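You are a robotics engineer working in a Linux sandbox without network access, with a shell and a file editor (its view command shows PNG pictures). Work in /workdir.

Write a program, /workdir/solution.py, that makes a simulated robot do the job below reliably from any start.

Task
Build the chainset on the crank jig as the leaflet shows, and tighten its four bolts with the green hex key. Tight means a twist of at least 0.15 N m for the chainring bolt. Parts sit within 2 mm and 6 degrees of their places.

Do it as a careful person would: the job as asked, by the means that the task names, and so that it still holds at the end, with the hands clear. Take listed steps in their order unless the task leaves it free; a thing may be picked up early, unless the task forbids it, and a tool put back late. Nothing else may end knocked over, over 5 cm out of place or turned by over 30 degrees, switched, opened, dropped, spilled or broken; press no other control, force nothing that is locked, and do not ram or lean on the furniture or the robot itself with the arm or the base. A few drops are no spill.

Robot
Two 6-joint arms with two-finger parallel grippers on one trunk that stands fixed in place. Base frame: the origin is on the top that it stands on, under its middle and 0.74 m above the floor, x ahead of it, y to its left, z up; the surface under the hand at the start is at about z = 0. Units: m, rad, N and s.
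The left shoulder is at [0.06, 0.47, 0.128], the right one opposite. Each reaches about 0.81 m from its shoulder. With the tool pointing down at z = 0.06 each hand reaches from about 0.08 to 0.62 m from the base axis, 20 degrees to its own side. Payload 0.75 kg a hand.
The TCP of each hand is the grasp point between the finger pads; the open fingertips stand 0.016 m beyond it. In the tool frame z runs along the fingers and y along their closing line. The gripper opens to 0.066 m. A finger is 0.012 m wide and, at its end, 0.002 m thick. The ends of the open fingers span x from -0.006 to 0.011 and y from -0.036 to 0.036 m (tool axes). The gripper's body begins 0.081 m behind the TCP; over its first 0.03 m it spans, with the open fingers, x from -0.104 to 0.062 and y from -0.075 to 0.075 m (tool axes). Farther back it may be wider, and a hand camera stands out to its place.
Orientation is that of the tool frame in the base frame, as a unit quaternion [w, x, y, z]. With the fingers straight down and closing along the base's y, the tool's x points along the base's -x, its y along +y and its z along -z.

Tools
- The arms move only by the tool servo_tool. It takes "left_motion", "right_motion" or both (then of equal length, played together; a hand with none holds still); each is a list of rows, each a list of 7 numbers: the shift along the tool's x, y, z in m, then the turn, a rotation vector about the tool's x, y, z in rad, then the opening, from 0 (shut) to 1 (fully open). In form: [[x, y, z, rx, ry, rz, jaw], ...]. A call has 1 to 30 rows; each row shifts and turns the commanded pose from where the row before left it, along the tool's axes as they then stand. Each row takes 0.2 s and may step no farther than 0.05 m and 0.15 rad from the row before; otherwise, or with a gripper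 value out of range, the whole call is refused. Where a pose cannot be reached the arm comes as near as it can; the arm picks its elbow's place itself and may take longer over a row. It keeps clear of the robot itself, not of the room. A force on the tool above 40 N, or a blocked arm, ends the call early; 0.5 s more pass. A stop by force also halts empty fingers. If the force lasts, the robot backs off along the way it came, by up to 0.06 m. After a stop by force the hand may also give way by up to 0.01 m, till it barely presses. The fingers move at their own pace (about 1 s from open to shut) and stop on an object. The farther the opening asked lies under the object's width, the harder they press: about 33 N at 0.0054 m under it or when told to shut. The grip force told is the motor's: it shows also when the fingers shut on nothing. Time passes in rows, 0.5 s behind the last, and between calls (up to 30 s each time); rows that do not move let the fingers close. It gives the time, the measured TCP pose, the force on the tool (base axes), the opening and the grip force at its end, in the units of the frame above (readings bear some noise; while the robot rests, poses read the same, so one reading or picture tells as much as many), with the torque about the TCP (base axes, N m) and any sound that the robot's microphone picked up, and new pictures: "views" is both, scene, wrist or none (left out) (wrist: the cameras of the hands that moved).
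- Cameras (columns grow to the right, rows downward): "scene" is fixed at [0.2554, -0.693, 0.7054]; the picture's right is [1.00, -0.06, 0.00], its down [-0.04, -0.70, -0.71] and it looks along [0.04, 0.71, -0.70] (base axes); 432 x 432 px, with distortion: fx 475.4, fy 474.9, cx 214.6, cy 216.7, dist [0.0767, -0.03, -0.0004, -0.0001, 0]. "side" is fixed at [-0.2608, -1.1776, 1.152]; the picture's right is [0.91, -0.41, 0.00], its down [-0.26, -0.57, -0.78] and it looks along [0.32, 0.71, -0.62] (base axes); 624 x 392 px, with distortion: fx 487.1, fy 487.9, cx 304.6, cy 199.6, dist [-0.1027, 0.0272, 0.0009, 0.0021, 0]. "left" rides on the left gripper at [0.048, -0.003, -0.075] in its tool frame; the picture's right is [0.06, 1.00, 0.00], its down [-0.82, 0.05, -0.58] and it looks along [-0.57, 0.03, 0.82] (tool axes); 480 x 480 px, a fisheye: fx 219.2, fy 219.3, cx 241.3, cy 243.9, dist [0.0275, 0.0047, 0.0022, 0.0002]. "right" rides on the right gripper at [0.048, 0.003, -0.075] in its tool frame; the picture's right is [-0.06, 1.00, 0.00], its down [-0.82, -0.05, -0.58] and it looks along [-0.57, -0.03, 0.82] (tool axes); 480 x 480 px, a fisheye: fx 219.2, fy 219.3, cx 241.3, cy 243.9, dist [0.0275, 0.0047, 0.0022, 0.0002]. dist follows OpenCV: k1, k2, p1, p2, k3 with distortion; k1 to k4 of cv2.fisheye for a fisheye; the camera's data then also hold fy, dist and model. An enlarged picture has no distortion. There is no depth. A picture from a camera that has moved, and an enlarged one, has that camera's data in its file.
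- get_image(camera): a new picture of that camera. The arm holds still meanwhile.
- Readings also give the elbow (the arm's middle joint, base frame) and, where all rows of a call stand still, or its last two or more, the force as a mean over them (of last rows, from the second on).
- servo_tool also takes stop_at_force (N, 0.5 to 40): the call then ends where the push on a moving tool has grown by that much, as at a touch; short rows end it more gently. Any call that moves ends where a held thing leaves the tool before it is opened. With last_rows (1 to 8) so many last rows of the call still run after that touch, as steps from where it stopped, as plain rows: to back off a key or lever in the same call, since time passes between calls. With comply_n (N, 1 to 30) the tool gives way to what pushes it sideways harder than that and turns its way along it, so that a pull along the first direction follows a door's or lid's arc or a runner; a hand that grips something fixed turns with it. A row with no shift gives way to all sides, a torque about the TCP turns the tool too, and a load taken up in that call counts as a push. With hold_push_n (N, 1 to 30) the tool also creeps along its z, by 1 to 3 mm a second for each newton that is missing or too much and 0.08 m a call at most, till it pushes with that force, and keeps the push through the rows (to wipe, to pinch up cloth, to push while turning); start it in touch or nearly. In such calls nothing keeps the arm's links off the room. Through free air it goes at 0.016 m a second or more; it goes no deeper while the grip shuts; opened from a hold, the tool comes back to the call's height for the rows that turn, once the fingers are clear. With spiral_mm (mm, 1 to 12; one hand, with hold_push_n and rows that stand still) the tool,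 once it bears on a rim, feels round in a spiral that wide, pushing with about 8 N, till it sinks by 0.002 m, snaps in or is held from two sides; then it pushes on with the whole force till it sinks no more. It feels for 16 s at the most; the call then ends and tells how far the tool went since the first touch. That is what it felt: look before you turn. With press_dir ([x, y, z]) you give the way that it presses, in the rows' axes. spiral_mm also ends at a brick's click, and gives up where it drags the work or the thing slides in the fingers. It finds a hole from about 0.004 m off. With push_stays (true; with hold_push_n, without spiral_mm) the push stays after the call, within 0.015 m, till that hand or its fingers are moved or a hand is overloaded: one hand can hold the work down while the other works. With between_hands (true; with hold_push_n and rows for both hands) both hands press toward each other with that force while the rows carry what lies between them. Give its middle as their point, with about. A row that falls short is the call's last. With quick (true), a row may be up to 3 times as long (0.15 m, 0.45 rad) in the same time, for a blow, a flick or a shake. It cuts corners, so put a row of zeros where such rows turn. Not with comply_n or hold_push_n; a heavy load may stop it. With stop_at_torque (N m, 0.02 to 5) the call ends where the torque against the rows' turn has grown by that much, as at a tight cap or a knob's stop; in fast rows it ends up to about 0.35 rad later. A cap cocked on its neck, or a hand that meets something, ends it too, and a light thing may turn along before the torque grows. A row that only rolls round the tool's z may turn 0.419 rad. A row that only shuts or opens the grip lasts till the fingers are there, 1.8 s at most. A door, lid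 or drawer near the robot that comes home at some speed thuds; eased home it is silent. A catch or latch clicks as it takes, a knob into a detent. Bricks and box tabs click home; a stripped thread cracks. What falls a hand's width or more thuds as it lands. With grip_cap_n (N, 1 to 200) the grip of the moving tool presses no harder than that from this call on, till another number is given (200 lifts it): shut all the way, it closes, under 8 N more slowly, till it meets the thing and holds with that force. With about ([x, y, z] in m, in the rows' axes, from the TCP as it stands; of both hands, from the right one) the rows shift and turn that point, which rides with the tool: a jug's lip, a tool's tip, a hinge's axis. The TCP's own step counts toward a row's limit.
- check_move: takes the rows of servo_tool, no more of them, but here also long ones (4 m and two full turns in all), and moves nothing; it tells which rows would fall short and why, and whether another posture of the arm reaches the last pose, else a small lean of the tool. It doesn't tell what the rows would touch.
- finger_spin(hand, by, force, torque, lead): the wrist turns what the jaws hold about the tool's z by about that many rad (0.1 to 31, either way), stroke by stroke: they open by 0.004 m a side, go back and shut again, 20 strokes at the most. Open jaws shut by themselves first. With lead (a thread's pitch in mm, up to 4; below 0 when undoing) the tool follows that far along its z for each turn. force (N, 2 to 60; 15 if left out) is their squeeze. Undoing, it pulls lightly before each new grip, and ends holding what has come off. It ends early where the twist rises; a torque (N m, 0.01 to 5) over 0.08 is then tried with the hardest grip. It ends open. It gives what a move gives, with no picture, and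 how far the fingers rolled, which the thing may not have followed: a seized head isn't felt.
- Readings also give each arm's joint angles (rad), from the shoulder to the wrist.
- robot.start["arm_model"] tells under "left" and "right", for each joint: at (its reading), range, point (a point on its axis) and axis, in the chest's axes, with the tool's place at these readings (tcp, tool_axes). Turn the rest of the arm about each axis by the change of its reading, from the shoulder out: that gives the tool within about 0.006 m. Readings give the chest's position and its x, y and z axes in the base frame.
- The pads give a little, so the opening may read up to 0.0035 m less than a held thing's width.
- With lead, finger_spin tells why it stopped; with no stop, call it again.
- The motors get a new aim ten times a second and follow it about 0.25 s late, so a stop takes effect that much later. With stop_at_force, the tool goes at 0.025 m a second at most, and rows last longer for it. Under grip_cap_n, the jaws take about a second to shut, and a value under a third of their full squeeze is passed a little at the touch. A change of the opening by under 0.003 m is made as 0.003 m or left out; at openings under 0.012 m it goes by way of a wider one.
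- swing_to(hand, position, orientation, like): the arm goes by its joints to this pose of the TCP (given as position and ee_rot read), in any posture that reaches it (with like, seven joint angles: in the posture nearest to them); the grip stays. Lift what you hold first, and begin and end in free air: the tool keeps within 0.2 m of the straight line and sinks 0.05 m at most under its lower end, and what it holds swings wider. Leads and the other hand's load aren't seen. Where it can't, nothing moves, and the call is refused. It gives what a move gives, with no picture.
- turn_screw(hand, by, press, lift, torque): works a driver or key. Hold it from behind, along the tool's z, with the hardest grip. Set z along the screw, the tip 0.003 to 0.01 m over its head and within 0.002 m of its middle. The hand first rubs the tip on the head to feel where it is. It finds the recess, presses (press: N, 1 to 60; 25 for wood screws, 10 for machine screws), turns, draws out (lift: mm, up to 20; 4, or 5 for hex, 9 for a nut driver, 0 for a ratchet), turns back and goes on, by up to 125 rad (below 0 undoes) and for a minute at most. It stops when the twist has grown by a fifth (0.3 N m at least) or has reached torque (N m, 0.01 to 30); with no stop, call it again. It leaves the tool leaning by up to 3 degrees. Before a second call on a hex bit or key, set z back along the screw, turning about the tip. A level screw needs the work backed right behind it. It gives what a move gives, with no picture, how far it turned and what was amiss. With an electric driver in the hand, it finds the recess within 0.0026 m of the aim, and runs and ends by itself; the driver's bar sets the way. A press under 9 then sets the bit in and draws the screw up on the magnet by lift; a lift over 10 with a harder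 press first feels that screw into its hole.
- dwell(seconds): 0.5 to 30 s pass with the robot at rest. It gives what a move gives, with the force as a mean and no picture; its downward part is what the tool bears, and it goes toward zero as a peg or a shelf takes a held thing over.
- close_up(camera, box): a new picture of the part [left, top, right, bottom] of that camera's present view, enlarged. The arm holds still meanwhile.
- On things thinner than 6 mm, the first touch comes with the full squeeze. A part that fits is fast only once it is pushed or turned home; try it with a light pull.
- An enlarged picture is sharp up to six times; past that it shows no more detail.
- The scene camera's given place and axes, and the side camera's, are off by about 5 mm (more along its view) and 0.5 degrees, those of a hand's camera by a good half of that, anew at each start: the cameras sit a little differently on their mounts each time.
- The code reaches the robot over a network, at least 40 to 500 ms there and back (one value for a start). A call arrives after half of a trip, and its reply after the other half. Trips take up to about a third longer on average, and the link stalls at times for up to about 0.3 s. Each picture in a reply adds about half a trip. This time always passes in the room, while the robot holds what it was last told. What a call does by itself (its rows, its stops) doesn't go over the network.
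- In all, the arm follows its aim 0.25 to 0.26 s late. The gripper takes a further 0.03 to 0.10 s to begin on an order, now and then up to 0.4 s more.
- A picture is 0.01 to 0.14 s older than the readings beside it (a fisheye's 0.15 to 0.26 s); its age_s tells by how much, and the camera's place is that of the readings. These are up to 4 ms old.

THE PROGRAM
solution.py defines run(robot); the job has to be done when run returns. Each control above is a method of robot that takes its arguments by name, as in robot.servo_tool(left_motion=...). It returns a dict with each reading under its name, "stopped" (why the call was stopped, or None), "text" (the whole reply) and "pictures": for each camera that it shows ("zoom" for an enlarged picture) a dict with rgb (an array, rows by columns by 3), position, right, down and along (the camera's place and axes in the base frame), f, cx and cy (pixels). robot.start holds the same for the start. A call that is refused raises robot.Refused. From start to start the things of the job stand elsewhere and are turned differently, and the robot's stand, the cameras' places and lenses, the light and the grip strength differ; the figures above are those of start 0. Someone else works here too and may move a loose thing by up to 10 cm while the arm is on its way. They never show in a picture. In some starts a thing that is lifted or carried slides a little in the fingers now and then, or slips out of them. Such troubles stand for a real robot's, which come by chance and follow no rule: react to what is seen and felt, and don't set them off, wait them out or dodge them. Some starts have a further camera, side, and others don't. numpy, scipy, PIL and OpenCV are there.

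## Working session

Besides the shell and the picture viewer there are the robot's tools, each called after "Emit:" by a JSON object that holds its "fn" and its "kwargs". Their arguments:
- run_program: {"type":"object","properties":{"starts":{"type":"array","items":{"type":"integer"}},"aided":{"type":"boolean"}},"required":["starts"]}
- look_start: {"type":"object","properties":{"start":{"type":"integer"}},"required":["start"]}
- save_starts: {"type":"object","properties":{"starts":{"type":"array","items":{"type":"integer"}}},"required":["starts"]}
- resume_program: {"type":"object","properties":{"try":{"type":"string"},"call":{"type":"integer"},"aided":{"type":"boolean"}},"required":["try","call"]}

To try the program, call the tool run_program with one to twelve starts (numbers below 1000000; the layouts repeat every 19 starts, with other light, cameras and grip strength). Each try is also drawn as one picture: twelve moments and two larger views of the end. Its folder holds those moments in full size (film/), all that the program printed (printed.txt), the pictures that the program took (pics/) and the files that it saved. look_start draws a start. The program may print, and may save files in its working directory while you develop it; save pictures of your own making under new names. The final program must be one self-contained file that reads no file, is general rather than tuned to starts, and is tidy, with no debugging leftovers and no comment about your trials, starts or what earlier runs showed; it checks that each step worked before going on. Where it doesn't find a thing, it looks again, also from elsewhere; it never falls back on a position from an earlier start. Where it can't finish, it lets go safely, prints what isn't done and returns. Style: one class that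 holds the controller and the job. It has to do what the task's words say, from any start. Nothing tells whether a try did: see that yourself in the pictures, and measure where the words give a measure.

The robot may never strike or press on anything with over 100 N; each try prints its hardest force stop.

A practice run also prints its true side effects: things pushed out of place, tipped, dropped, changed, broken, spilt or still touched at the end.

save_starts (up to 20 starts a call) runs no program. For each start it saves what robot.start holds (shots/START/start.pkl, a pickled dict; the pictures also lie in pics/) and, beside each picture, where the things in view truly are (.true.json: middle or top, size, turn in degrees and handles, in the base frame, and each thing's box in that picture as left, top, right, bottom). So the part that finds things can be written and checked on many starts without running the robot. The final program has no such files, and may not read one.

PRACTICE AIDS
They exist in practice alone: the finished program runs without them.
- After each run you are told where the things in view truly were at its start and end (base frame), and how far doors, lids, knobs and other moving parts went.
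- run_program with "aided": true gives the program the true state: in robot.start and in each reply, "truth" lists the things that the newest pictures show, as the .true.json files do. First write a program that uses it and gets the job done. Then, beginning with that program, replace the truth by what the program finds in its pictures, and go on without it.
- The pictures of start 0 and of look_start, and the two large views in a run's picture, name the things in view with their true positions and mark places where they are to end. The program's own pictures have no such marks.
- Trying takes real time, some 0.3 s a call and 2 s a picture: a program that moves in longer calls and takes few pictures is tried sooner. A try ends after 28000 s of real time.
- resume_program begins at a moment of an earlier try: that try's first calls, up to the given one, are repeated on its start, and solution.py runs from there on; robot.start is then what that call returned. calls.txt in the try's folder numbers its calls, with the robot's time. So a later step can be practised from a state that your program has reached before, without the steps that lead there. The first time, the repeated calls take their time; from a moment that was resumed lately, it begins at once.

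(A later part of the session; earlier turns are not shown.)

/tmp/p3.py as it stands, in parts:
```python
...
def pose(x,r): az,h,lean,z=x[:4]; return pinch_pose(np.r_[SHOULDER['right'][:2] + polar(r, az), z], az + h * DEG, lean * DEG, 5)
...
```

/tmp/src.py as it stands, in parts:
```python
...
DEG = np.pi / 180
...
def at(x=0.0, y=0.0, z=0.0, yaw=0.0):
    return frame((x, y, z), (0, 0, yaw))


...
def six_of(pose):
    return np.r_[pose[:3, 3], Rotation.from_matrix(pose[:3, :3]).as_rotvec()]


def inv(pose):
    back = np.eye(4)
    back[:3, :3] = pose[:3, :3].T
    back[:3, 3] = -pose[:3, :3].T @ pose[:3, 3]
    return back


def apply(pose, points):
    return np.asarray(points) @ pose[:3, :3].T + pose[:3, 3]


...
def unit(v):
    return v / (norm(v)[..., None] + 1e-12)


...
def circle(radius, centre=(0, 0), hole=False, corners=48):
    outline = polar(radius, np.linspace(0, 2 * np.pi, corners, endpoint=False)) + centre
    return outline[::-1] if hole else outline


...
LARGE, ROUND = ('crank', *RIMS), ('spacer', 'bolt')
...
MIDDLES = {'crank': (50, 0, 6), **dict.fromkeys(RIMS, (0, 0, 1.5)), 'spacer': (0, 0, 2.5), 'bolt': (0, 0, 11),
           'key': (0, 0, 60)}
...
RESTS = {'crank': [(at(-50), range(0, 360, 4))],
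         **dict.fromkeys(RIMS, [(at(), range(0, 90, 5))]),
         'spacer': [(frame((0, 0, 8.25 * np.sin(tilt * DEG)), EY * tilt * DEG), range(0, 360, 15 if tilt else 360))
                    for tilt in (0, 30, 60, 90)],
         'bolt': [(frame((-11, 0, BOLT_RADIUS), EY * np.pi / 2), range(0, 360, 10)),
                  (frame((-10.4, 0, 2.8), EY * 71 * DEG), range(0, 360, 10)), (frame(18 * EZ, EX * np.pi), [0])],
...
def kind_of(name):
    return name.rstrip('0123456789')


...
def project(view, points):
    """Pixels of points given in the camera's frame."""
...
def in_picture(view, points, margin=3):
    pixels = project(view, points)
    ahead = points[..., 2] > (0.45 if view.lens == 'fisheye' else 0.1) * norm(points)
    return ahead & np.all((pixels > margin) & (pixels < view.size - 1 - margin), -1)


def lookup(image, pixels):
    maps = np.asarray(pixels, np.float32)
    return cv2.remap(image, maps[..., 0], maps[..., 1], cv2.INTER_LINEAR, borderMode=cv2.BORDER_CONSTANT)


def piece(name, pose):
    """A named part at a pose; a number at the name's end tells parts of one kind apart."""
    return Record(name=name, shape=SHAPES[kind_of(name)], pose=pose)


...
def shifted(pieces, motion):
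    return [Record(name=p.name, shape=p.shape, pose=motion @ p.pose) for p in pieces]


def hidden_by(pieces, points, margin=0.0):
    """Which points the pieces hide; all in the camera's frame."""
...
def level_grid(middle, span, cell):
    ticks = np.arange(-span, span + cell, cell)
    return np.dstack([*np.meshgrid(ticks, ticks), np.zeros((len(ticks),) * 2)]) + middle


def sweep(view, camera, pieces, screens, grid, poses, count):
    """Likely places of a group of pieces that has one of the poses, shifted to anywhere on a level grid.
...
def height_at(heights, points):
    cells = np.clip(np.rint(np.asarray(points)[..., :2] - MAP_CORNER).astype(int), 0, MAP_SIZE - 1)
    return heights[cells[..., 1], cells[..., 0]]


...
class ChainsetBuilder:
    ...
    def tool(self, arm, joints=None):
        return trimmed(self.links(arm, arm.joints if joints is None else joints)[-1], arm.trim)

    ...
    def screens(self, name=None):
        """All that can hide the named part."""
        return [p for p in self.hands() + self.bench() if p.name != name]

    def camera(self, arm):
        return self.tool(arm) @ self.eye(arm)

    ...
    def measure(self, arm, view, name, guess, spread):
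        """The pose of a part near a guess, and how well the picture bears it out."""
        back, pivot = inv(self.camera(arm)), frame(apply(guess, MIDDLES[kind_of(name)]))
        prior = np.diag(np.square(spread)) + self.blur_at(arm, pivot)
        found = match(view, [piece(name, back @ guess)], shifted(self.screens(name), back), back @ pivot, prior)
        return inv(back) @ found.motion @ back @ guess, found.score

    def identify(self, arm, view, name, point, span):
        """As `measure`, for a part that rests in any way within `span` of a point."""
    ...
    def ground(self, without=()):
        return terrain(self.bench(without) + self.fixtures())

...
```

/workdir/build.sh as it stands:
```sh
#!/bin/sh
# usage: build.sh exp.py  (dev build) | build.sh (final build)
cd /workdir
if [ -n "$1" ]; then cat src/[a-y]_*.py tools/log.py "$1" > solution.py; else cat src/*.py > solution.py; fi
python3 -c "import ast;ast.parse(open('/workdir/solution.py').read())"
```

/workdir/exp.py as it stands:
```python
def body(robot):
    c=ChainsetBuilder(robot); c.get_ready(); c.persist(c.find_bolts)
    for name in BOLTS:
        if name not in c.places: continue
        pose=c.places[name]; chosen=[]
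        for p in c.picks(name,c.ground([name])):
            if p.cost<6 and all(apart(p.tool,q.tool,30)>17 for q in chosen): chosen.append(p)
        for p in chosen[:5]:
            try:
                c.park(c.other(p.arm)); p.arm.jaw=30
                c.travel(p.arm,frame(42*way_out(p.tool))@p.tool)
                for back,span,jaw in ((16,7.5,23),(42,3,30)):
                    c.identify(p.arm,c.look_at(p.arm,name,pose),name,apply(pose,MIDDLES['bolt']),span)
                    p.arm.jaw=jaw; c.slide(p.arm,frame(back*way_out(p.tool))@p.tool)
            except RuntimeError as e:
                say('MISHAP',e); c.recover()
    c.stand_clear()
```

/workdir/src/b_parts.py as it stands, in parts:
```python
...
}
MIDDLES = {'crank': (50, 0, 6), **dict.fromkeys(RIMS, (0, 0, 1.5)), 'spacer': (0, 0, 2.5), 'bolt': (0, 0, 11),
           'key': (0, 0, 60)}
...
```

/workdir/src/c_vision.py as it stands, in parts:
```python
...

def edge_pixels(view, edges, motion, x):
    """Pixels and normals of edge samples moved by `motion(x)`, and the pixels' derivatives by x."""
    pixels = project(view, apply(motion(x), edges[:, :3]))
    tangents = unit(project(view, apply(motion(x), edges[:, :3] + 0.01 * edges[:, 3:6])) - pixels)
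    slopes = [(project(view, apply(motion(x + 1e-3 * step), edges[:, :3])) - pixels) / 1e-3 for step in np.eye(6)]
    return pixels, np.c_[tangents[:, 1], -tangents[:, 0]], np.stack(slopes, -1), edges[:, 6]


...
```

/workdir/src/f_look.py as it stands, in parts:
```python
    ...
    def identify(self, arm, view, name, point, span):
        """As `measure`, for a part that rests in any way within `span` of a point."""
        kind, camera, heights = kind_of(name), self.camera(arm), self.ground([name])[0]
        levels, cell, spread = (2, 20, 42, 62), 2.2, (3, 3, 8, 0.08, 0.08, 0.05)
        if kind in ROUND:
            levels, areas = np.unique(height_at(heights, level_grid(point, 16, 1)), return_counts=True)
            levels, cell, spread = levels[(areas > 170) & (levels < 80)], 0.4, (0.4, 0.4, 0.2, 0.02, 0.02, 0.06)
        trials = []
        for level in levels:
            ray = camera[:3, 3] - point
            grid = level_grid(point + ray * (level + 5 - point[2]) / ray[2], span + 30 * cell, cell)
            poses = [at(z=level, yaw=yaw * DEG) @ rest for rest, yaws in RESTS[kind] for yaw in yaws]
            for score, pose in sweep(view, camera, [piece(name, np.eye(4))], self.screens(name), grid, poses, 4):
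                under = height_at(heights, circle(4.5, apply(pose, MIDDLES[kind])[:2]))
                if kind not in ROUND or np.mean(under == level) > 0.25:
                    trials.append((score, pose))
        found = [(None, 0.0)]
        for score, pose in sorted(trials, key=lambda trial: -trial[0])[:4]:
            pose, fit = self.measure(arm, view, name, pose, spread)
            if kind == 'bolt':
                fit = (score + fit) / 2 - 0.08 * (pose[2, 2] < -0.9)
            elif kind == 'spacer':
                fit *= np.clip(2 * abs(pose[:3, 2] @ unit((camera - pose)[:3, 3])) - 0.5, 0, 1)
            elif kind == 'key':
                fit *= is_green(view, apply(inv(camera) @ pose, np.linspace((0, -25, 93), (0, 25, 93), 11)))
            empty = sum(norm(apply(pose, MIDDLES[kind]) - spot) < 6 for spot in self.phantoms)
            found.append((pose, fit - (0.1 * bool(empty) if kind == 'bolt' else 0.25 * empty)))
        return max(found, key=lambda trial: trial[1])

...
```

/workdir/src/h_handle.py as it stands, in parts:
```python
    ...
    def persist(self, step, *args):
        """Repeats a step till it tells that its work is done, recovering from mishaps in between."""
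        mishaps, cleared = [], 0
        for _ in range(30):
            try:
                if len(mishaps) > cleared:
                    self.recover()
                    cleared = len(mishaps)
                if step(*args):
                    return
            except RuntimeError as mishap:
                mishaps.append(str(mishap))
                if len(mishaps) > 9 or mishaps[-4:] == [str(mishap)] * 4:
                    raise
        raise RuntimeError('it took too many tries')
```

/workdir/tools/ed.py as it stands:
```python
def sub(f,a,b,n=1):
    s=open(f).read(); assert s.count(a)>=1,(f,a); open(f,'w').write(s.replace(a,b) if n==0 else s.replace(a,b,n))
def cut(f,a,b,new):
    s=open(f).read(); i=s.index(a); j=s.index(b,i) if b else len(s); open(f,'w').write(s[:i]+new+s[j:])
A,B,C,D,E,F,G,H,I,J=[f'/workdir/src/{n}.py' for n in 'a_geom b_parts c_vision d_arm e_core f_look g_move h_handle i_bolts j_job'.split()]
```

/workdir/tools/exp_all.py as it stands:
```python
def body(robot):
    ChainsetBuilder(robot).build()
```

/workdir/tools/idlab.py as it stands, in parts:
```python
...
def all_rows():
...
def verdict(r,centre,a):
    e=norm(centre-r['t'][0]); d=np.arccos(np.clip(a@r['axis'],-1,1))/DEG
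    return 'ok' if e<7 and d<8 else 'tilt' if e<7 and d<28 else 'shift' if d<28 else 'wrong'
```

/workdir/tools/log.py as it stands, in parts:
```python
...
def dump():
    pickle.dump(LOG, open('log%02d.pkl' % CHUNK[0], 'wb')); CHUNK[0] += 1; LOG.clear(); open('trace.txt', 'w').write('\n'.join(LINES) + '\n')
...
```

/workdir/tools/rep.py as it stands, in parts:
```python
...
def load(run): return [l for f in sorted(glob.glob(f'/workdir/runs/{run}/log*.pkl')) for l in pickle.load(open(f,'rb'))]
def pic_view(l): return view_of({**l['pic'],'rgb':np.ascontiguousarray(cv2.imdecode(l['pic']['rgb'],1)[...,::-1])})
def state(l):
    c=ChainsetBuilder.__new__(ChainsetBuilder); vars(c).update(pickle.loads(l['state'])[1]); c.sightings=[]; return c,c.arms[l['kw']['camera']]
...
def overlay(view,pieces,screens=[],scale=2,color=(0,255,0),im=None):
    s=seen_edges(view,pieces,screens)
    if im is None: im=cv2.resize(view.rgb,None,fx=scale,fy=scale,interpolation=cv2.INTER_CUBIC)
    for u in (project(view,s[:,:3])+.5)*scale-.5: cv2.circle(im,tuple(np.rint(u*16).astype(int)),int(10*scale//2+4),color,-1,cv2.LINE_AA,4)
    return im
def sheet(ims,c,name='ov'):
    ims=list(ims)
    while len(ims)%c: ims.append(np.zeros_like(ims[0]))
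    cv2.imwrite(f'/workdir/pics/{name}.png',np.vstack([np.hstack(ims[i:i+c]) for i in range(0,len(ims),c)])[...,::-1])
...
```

```bash
cd /workdir && ls -la ids/cand*; mv ids/031_start10.pkl ids/old/; cat > /tmp/b.py <<'E'
exec(open('/workdir/tools/idlab.py').read())
R={(r['run'],r['n']):r for r in all_rows()}
SH=np.array([(*s,z) for s in circle(3.9,corners=24) for z in np.arange(1.5,9,0.5)])
def busy(view,pose,screens):
    eye=inv(pose)[:3,3]; P=SH[np.sum(unit(SH*(1,1,0))*unit((eye-SH)*(1,1,0)),1)>0.5]
    P=apply(pose,P); P=P[~hidden_by([piece('bolt',pose)]+screens,P,1.0)&in_picture(view,P)]
    if len(P)<15: return [np.nan]*4+[len(P)]
    px=project(view,P[None]); gx,gy=(lookup(s,px)[0] for s in view.slopes)
    ax=unit(project(view,P+0.01*pose[:3,2])-px[0])
    al=((gx*ax[:,:1]+gy*ax[:,1:])**2).mean(1); e=(gx**2+gy**2).mean(1)
    return [np.mean(e/(e+view.faint**2)),np.mean(al/(al+view.faint**2)),np.mean(e/(e+.02**2)),np.mean(al/(al+.015**2)),len(P)]
out=[]
for run,n,cands in pickle.load(open('/workdir/ids/cand0.pkl','rb'))+pickle.load(open('/workdir/ids/cand1.pkl','rb')):
    r=R[run,n]; c,arm=state(r['l']); view=pic_view(r['l']); back=inv(c.camera(arm)); scr=shifted(c.screens(r['name']),back); rows=[]
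    for p,s,f in cands:
        v=verdict(r,apply(p,(0,0,9)),p[:3,2]) if r['t'] else 'none'
        rows.append((v,s,f,p[2,2]<-.9,busy(view,back@p,scr),abs(unit(inv(back@p)[:3,3])[2])))
    out.append((run,n,r['by'],rows))
pickle.dump(out,open('/workdir/ids/busy.pkl','wb'))
E
export OMP_NUM_THREADS=1; time python3 /tmp/b.py; cat > /tmp/c.py <<'E'
import pickle,numpy as np
np.set_printoptions(precision=2,suppress=True)
O=pickle.load(open('/workdir/ids/busy.pkl','rb'))
base=lambda r:(r[1]+r[2])/2-.08*r[3]
for k in range(4):
    for v in ('ok','wrong','none'):
        best=[max([r for r in rows if r[0]==v],key=base) for *_,rows in O if any(r[0]==v for r in rows)]
        b=np.array([r[4][k] for r in best if v=='ok' or base(r)>.33]); print(k,v,len(b),np.isnan(b).sum(),np.nanpercentile(b,[0,1,5,25,50,75,95,100]))
for k,w,ref in [(0,0,0)]+[(k,w,ref) for k in range(4) for w in (.4,.8) for ref in (.4,.55,.7)]:
    sc=lambda r:base(r)-w*max(0,ref-(ref if np.isnan(r[4][k]) else r[4][k]))
    m=[];t=[];f=[]
    for run,n,by,rows in O:
        g=[sc(r) for r in rows if r[0] in('ok','tilt','shift')]; b=[sc(r) for r in rows if r[0]=='wrong']
        if g: t.append(max(g)); m.append(max(g)-max(b+[0]))
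        elif b: m.append(-1)
        elif rows: f.append(max(map(sc,rows)))
    m=np.array(m);f=np.array(f); print(k,w,ref,'absent',(m==-1).sum(),'wrong',((m<0)&(m>-1)).sum(),'<.03',((m<.03)&(m>-1)).sum(),'<.06',((m<.06)&(m>-1)).sum(),'true',np.percentile(t,[0,1,5,50]),'false>.35',(f>.35).sum(),'>.41',(f>.41).sum())
E
python3 /tmp/c.py
```

```text
-rw-r--r-- 1 agent agent 398334 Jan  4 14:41 ids/cand0.pkl
-rw-r--r-- 1 agent agent 407718 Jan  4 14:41 ids/cand1.pkl
0 ok 913 6 [0.27 0.4  0.52 0.63 0.71 0.77 0.83 0.93]
0 wrong 665 29 [0.03 0.05 0.08 0.17 0.29 0.46 0.67 0.98]
0 none 17 0 [0.04 0.04 0.05 0.08 0.11 0.26 0.53 0.58]
1 ok 913 6 [0.07 0.13 0.24 0.39 0.49 0.57 0.67 0.9 ]
1 wrong 665 29 [0.01 0.02 0.04 0.11 0.19 0.33 0.51 0.98]
1 none 17 0 [0.02 0.02 0.02 0.03 0.05 0.08 0.1  0.11]
2 ok 913 6 [0.16 0.3  0.37 0.47 0.53 0.6  0.68 0.89]
2 wrong 665 29 [0.01 0.01 0.03 0.09 0.17 0.32 0.52 0.96]
2 none 17 0 [0.02 0.02 0.02 0.04 0.07 0.16 0.39 0.4 ]
3 ok 913 6 [0.07 0.11 0.21 0.35 0.44 0.52 0.62 0.89]
3 wrong 665 29 [0.01 0.01 0.03 0.09 0.15 0.29 0.46 0.98]
3 none 17 0 [0.01 0.01 0.01 0.02 0.05 0.06 0.1  0.1 ]
0 0 0 absent 4 wrong 8 <.03 49 <.06 135 true [0.27 0.35 0.42 0.53] false>.35 6 >.41 0
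0 0.4 0.4 absent 4 wrong 5 <.03 12 <.06 48 true [0.27 0.35 0.42 0.53] false>.35 3 >.41 0
0 0.4 0.55 absent 4 wrong 5 <.03 11 <.06 26 true [0.27 0.35 0.41 0.52] false>.35 2 >.41 0
0 0.4 0.7 absent 4 wrong 7 <.03 20 <.06 35 true [0.27 0.33 0.39 0.51] false>.35 0 >.41 0
0 0.8 0.4 absent 4 wrong 6 <.03 12 <.06 39 true [0.27 0.35 0.41 0.53] false>.35 3 >.41 0
0 0.8 0.55 absent 4 wrong 7 <.03 14 <.06 36 true [0.27 0.33 0.4  0.52] false>.35 1 >.41 0
0 0.8 0.7 absent 4 wrong 28 <.03 33 <.06 44 true [0.15 0.27 0.34 0.5 ] false>.35 0 >.41 0
1 0.4 0.4 absent 4 wrong 9 <.03 23 <.06 56 true [0.27 0.35 0.4  0.52] false>.35 0 >.41 0
1 0.4 0.55 absent 4 wrong 35 <.03 43 <.06 69 true [0.22 0.3  0.37 0.49] false>.35 0 >.41 0
1 0.4 0.7 absent 4 wrong 47 <.03 57 <.06 77 true [0.16 0.25 0.31 0.44] false>.35 0 >.41 0
1 0.8 0.4 absent 4 wrong 40 <.03 53 <.06 66 true [0.24 0.28 0.37 0.51] false>.35 0 >.41 0
1 0.8 0.55 absent 4 wrong 60 <.03 73 <.06 84 true [0.12 0.18 0.27 0.46] false>.35 0 >.41 0
1 0.8 0.7 absent 4 wrong 73 <.03 88 <.06 97 true [-0.    0.06  0.15  0.36] false>.35 0 >.41 0
2 0.4 0.4 absent 4 wrong 3 <.03 9 <.06 28 true [0.27 0.35 0.41 0.52] false>.35 1 >.41 0
2 0.4 0.55 absent 4 wrong 5 <.03 21 <.06 32 true [0.27 0.35 0.39 0.51] false>.35 0 >.41 0
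2 0.4 0.7 absent 4 wrong 25 <.03 35 <.06 43 true [0.21 0.3  0.34 0.46] false>.35 0 >.41 0
2 0.8 0.4 absent 4 wrong 4 <.03 13 <.06 33 true [0.27 0.35 0.41 0.52] false>.35 1 >.41 0
2 0.8 0.55 absent 4 wrong 23 <.03 40 <.06 49 true [0.23 0.29 0.35 0.49] false>.35 0 >.41 0
2 0.8 0.7 absent 4 wrong 48 <.03 56 <.06 66 true [0.11 0.19 0.24 0.4 ] false>.35 0 >.41 0
3 0.4 0.4 absent 4 wrong 14 <.03 27 <.06 57 true [0.25 0.34 0.4  0.51] false>.35 0 >.41 0
3 0.4 0.55 absent 4 wrong 37 <.03 47 <.06 74 true [0.19 0.29 0.35 0.47] false>.35 0 >.41 0
3 0.4 0.7 absent 4 wrong 49 <.03 58 <.06 77 true [0.13 0.25 0.3  0.42] false>.35 0 >.41 0
3 0.8 0.4 absent 4 wrong 51 <.03 60 <.06 72 true [0.2  0.29 0.36 0.5 ] false>.35 0 >.41 0
3 0.8 0.55 absent 4 wrong 67 <.03 77 <.06 89 true [0.08 0.19 0.26 0.43] false>.35 0 >.41 0
3 0.8 0.7 absent 4 wrong 75 <.03 86 <.06 100 true [-0.04  0.07  0.14  0.31] false>.35 0 >.41 0
real	0m29.704s
user	0m28.196s
sys	0m1.471s
```

```bash
cd /workdir && grep -h MISHAP runs/036_start67/trace.txt; python3 - <<'E'
exec(open('/workdir/tools/ed.py').read())
sub(B,"MIDDLES = {","THREAD = np.array([(*spot, z) for spot in circle(3.9, corners=24) for z in np.arange(1.5, 9, 0.5)])\nMIDDLES = {")
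sub(C,"def edge_pixels(",'''def bareness(view, pose, screens):
    """How far the picture falls short of showing a thread where a bolt at this pose has its shank."""
    points = apply(pose, THREAD[unit(THREAD[:, :2]) @ unit(inv(pose)[:2, 3]) > 0.5])
    points = points[in_picture(view, points) & ~hidden_by([piece('bolt', pose), *screens], points, 1.0)]
    if len(points) < 15:
        return 0.0
    energy = sum(lookup(slope, project(view, points[None]))[0] ** 2 for slope in view.slopes).mean(1)
    return max(0.0, 0.4 - np.mean(energy / (energy + 0.02 ** 2)))


def edge_pixels(''')
cut(F,"        trials = []\n        for level in levels:","            elif kind == 'spacer':",'''
        def turned_round(pose):
            return name in self.places and self.places[name][:3, 2] @ pose[:3, 2] < 0.8

        trials = []
        for level in levels:
            ray = camera[:3, 3] - point
            grid = level_grid(point + ray * (level + 5 - point[2]) / ray[2], span + 30 * cell, cell)
            poses = [at(z=level, yaw=yaw * DEG) @ rest for rest, yaws in RESTS[kind] for yaw in yaws]
            for score, pose in sweep(view, camera, [piece(name, np.eye(4))], screens, grid, poses, 7):
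                under = height_at(heights, circle(4.5, apply(pose, MIDDLES[kind])[:2]))
                if kind not in ROUND or np.mean(under == level) > 0.25:
                    trials.append((score, pose))
        found = [(None, 0.0)]
        for score, pose in sorted(trials, key=lambda trial: 0.1 * turned_round(trial[1]) - trial[0])[:4]:
            pose, fit = self.measure(arm, view, name, pose, spread)
            if kind == 'bolt':
                bare = bareness(view, inv(camera) @ pose, shifted(screens, inv(camera)))
                fit = (score + fit - bare) / 2 - 0.08 * (pose[2, 2] < -0.9) - 0.07 * turned_round(pose)
''')
sub(F,"""        kind, camera, heights = kind_of(name), self.camera(arm), self.ground([name])[0]
""","""        kind, camera, heights, screens = kind_of(name), self.camera(arm), self.ground([name])[0], self.screens(name)
""")
sub(H,"for _ in range(30):\n            try:","for _ in range(36):\n            try:")
sub(H,"if len(mishaps) > 9 or mishaps[-4:] == [str(mishap)] * 4:","if len(mishaps) > 13 or mishaps[-6:] == [str(mishap)] * 6:")
E
cat > tools/idtest.py <<'E'
exec(open('/workdir/tools/idlab.py').read())
R=all_rows(); part=int(sys.argv[1]); out=[]; C=collections.Counter()
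for k,r in enumerate(R):
    if k%2!=part or not r['got'] or (not r['t'] and (not r['far'] or r['got'][5]<.27)): continue
    c,arm=state(r['l']); c.phantoms=[]; view=pic_view(r['l'])
    p,s=c.identify(arm,view,r['name'],r['point'],r['span'])
    v=('none' if p is None else verdict(r,apply(p,(0,0,9)),p[:3,2])) if r['t'] else 'empty'
    C[r['by'],v]+=1; out.append((r['run'],r['n'],r['by'],v,s))
    if v in('wrong','none') or (v=='empty' and s>.35) or (v!='empty' and s<(.3 if r['by']=='look_at' else .39 if r['by']=='search' else .33)): print(r['run'],r['n'],r['by'],v,round(s,2),r['got'][5],flush=True)
pickle.dump(out,open(f'/workdir/ids/test{part}.pkl','wb')); print(sorted(C.items()))
E
export OMP_NUM_THREADS=1; (timeout 570 python3 tools/idtest.py 0 & timeout 570 python3 tools/idtest.py 1; wait) 2>&1 | tail -40
```

```text
[166 375s] MISHAP the right arm did not finish a move
033_start0 45 suspects wrong 0.29 0.29
034_start0 46 suspects wrong 0.27 0.27
036_start102 120 look_at wrong 0.3 0.35
036_start102 122 look_at wrong 0.3 0.37
036_start104 56 look_at ok 0.27 0.27
036_start103 122 look_at wrong 0.43 0.49
036_start109 56 suspects shift 0.32 0.32
036_start109 82 suspects shift 0.3 0.3
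036_start109 63 suspects empty 0.36 0.36
036_start111 49 suspects tilt 0.31 0.31
036_start67 41 search ok 0.39 0.39
036_start71 128 look_at wrong 0.46 0.54
[(('look_at', 'empty'), 1), (('look_at', 'ok'), 270), (('look_at', 'tilt'), 6), (('look_at', 'wrong'), 2), (('search', 'ok'), 89), (('search', 'tilt'), 1), (('suspects', 'empty'), 37), (('suspects', 'ok'), 88), (('suspects', 'shift'), 2), (('suspects', 'tilt'), 1), (('suspects', 'wrong'), 2)]
[(('look_at', 'empty'), 1), (('look_at', 'ok'), 273), (('look_at', 'tilt'), 3), (('look_at', 'wrong'), 2), (('search', 'empty'), 1), (('search', 'ok'), 90), (('search', 'tilt'), 1), (('suspects', 'empty'), 47), (('suspects', 'ok'), 92), (('suspects', 'tilt'), 1)]
```

```bash
cd /workdir && grep -B12 -A6 MISHAP runs/036_start67/trace.txt | cut -c1-200; cat > /tmp/d.py <<'E'
exec(open('/workdir/tools/idlab.py').read())
R={(r['run'],r['n']):r for r in all_rows()}; ims=[]
for key in [('036_start102',120),('036_start102',122),('036_start103',122),('036_start71',128),('036_start104',56)]:
    r=R[key]; c,arm=state(r['l']); view=pic_view(r['l']); g=c.places[r['name']]; back=inv(c.camera(arm))
    p,s=c.measure(arm,view,r['name'],g,(3,3,.5,.01,.01,.06))
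    print(key,s,verdict(r,apply(p,(0,0,9)),p[:3,2]),six_of(inv(g)@p),'axial',unit(inv(back@g)[:3,3])[2],'down',unit(c.camera(arm)[:3,3]-g[:3,3])[2],'lean',np.arccos(-c.tool(arm)[2,2])/DEG)
    im=overlay(view,[piece('bolt',back@p)],scale=2); u=(project(view,apply(back@p,(0,0,9)))*2).astype(int); ims.append(cv2.getRectSubPix(im,(256,300),tuple(map(float,u))))
sheet(ims,5)
E
python3 /tmp/d.py
```

```text
[162 367s] identify right pic162 bolt3 [ 384.93 -166.87    7.9 ] 3 -> (<400.4 -170.2 7.2 y165 t92.5> 0.50) (cpu 0.5)
[164 372s] travel right <384.7 -168.1 60.5 y10 t180.0> -> None (cpu 0.1)
[165 372s] ~match 165 take_bearings 13 score 0.88 n 12 [ 0.27  0.34  0.02 -0.04  0.11 -0.05]
[165 372s]   ~match 165 measure bolt3 score 0.36 n 224 [ 0.68 -0.14  1.56 -0.52 -1.06 -4.67]
[165 372s]  measure right pic165 bolt3 <373.6 -163.8 6.5 y-10 t90.0> (0.40 0.40 0.20 0.02 0.02 0.06) -> (<374.5 -163.0 7.8 y-15 t88.9> 0.36) (cpu 0.0)
[165 372s]   ~match 165 measure bolt3 score 0.33 n 166 [ 0.6   0.4   1.89  0.5   1.15 -5.98]
[165 372s]  measure right pic165 bolt3 <400.9 -169.6 6.5 y170 t90.0> (0.40 0.40 0.20 0.02 0.02 0.06) -> (<401.2 -170.3 8.2 y164 t88.8> 0.33) (cpu 0.0)
[165 372s]   ~match 165 measure bolt3 score 0.12 n 219 [-0.82  0.06 -0.84 -0.31 -1.63  0.07]
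[165 372s]  measure right pic165 bolt3 <387.3 -167.7 18.0 y0 t180.0> (0.40 0.40 0.20 0.02 0.02 0.06) -> (<386.1 -167.6 17.2 y0 t178.3> 0.12) (cpu 0.1)
[165 372s]   ~match 165 measure bolt3 score 0.22 n 204 [-2.25  0.32  2.71 -0.46 -2.89 -5.69]
[165 372s]  measure right pic165 bolt3 <375.8 -164.3 2.8 y-10 t71.0> (0.40 0.40 0.20 0.02 0.02 0.06) -> (<374.0 -163.0 5.0 y-16 t68.1> 0.22) (cpu 0.0)
[165 372s] identify right pic165 bolt3 [ 384.93 -166.87    7.9 ] 7.50 -> (<374.5 -163.0 7.8 y-15 t88.9> 0.39) (cpu 0.5)
[166 375s] MISHAP the right arm did not finish a move
[166 375s] >recover
[171 389s] travel right <382.4 -168.5 62.2 y-170 t142.0> -> None (cpu 0.2)
[172 389s] ~match 172 take_bearings 13 score 0.64 n 13 [ 1.36 -0.33  0.07  0.04  0.29  0.2 ]
[172 389s]   ~match 172 measure bolt3 score 0.33 n 172 [-3.03  0.15  0.96  0.56  1.65 -0.27]
[172 389s]  measure right pic172 bolt3 <377.6 -163.1 2.8 y-20 t71.0> (0.40 0.40 0.20 0.02 0.02 0.06) -> (<374.5 -162.9 4.1 y-20 t72.7> 0.33) (cpu 0.0)
[172 389s]   ~match 172 measure bolt3 score 0.65 n 196 [-1.3   0.19  0.64  0.14 -0.51  5.24]
('036_start102', 120) 0.5942045124889351 ok [-0.66  0.3  -0.77  0.01 -0.02  0.  ] axial -0.7819739310625811 down 0.6434215406002364 lean 44.97042090212442
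('036_start102', 122) 0.5924255855666672 ok [-1.02  0.19 -1.48  0.02 -0.03 -0.  ] axial -0.8936873332044847 down 0.4713712038682641 lean 45.11468223704402
('036_start103', 122) 0.6614057030479837 ok [ 0.57 -0.31  0.35  0.01  0.01 -0.  ] axial -0.8638081125669946 down 0.4947113171682403 lean 45.09993818758866
('036_start71', 128) 0.4770540534750021 ok [-0.83  1.   -0.47  0.01  0.02  0.  ] axial -0.8731225990857394 down 0.4602473995133385 lean 44.82565728671277
('036_start104', 56) 0.22254514031665387 ok [-0.32 -0.27  0.32  0.05  0.   -0.  ] axial -0.2509611730893965 down 0.9591793035780205 lean 0.26115663768771796
```

View /workdir/pics/ov.png

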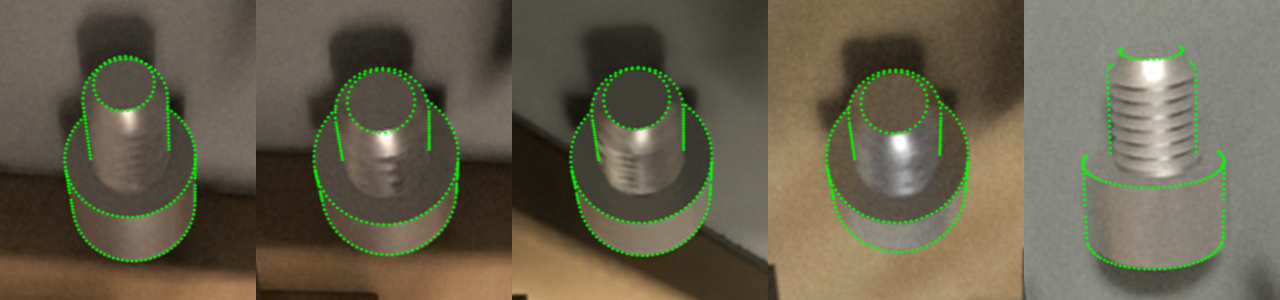

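```bash
cd /workdir && python3 - <<'E'
exec(open('/workdir/tools/ed.py').read())
sub(F,"""        trials = []
        for level in levels:""","""        trials = []
        if name in self.places:
            trials.append(self.measure(arm, view, name, self.places[name], (span / 2.5, span / 2.5, *spread[2:]))[::-1])
        for level in levels:""")
sub(F,"screens, grid, poses, 7)","screens, grid, poses, 5)")
E
sed -n '/def identify/,/return max(found/p' src/f_look.py; export OMP_NUM_THREADS=1; (timeout 570 python3 tools/idtest.py 0 & timeout 570 python3 tools/idtest.py 1; wait) 2>&1 | tail -40
```

```text
    def identify(self, arm, view, name, point, span):
        """As `measure`, for a part that rests in any way within `span` of a point."""
        kind, camera, heights, screens = kind_of(name), self.camera(arm), self.ground([name])[0], self.screens(name)
        levels, cell, spread = (2, 20, 42, 62), 2.2, (3, 3, 8, 0.08, 0.08, 0.05)
        if kind in ROUND:
            levels, areas = np.unique(height_at(heights, level_grid(point, 16, 1)), return_counts=True)
            levels, cell, spread = levels[(areas > 170) & (levels < 80)], 0.4, (0.4, 0.4, 0.2, 0.02, 0.02, 0.06)

        def turned_round(pose):
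            return name in self.places and self.places[name][:3, 2] @ pose[:3, 2] < 0.8

        trials = []
        if name in self.places:
            trials.append(self.measure(arm, view, name, self.places[name], (span / 2.5, span / 2.5, *spread[2:]))[::-1])
        for level in levels:
            ray = camera[:3, 3] - point
            grid = level_grid(point + ray * (level + 5 - point[2]) / ray[2], span + 30 * cell, cell)
            poses = [at(z=level, yaw=yaw * DEG) @ rest for rest, yaws in RESTS[kind] for yaw in yaws]
            for score, pose in sweep(view, camera, [piece(name, np.eye(4))], screens, grid, poses, 5):
                under = height_at(heights, circle(4.5, apply(pose, MIDDLES[kind])[:2]))
                if kind not in ROUND or np.mean(under == level) > 0.25:
                    trials.append((score, pose))
        found = [(None, 0.0)]
        for score, pose in sorted(trials, key=lambda trial: 0.1 * turned_round(trial[1]) - trial[0])[:4]:
            pose, fit = self.measure(arm, view, name, pose, spread)
            if kind == 'bolt':
                bare = bareness(view, inv(camera) @ pose, shifted(screens, inv(camera)))
                fit = (score + fit - bare) / 2 - 0.08 * (pose[2, 2] < -0.9) - 0.07 * turned_round(pose)
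            elif kind == 'spacer':
                fit *= np.clip(2 * abs(pose[:3, 2] @ unit((camera - pose)[:3, 3])) - 0.5, 0, 1)
            elif kind == 'key':
                fit *= is_green(view, apply(inv(camera) @ pose, np.linspace((0, -25, 93), (0, 25, 93), 11)))
            empty = sum(norm(apply(pose, MIDDLES[kind]) - spot) < 6 for spot in self.phantoms)
            found.append((pose, fit - (0.1 * bool(empty) if kind == 'bolt' else 0.25 * empty)))
        return max(found, key=lambda trial: trial[1])
033_start0 45 suspects wrong 0.29 0.29
034_start0 46 suspects wrong 0.27 0.27
036_start104 56 look_at ok 0.27 0.27
036_start109 56 suspects shift 0.32 0.32
036_start109 82 suspects shift 0.3 0.3
036_start109 63 suspects empty 0.36 0.36
036_start111 49 suspects tilt 0.31 0.31
036_start67 41 search ok 0.39 0.39
[(('look_at', 'empty'), 1), (('look_at', 'ok'), 275), (('look_at', 'tilt'), 3), (('search', 'ok'), 89), (('search', 'tilt'), 1), (('suspects', 'empty'), 37), (('suspects', 'ok'), 88), (('suspects', 'shift'), 2), (('suspects', 'tilt'), 1), (('suspects', 'wrong'), 2)]
[(('look_at', 'empty'), 1), (('look_at', 'ok'), 276), (('look_at', 'tilt'), 2), (('search', 'empty'), 1), (('search', 'ok'), 90), (('search', 'tilt'), 1), (('suspects', 'empty'), 47), (('suspects', 'ok'), 92), (('suspects', 'tilt'), 1)]
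```

```bash
cd /workdir && export OMP_NUM_THREADS=1; cp tools/exp_all.py exp.py; ./build.sh exp.py; python3 tools/dry.py 7 2>&1 | tail -3; awk 'length>120{print FILENAME":"FNR": "$0}' src/*.py
```

```text
    [331 889s] WARN right {'fing': -28.68} steer<steer<slide<pinch<pinch<take<fetch_key
    [471 1223s] WARN right {'fing': -29.32} steer<steer<slide<let_go<fit_on<advance<put_key_back
    warns 3
```

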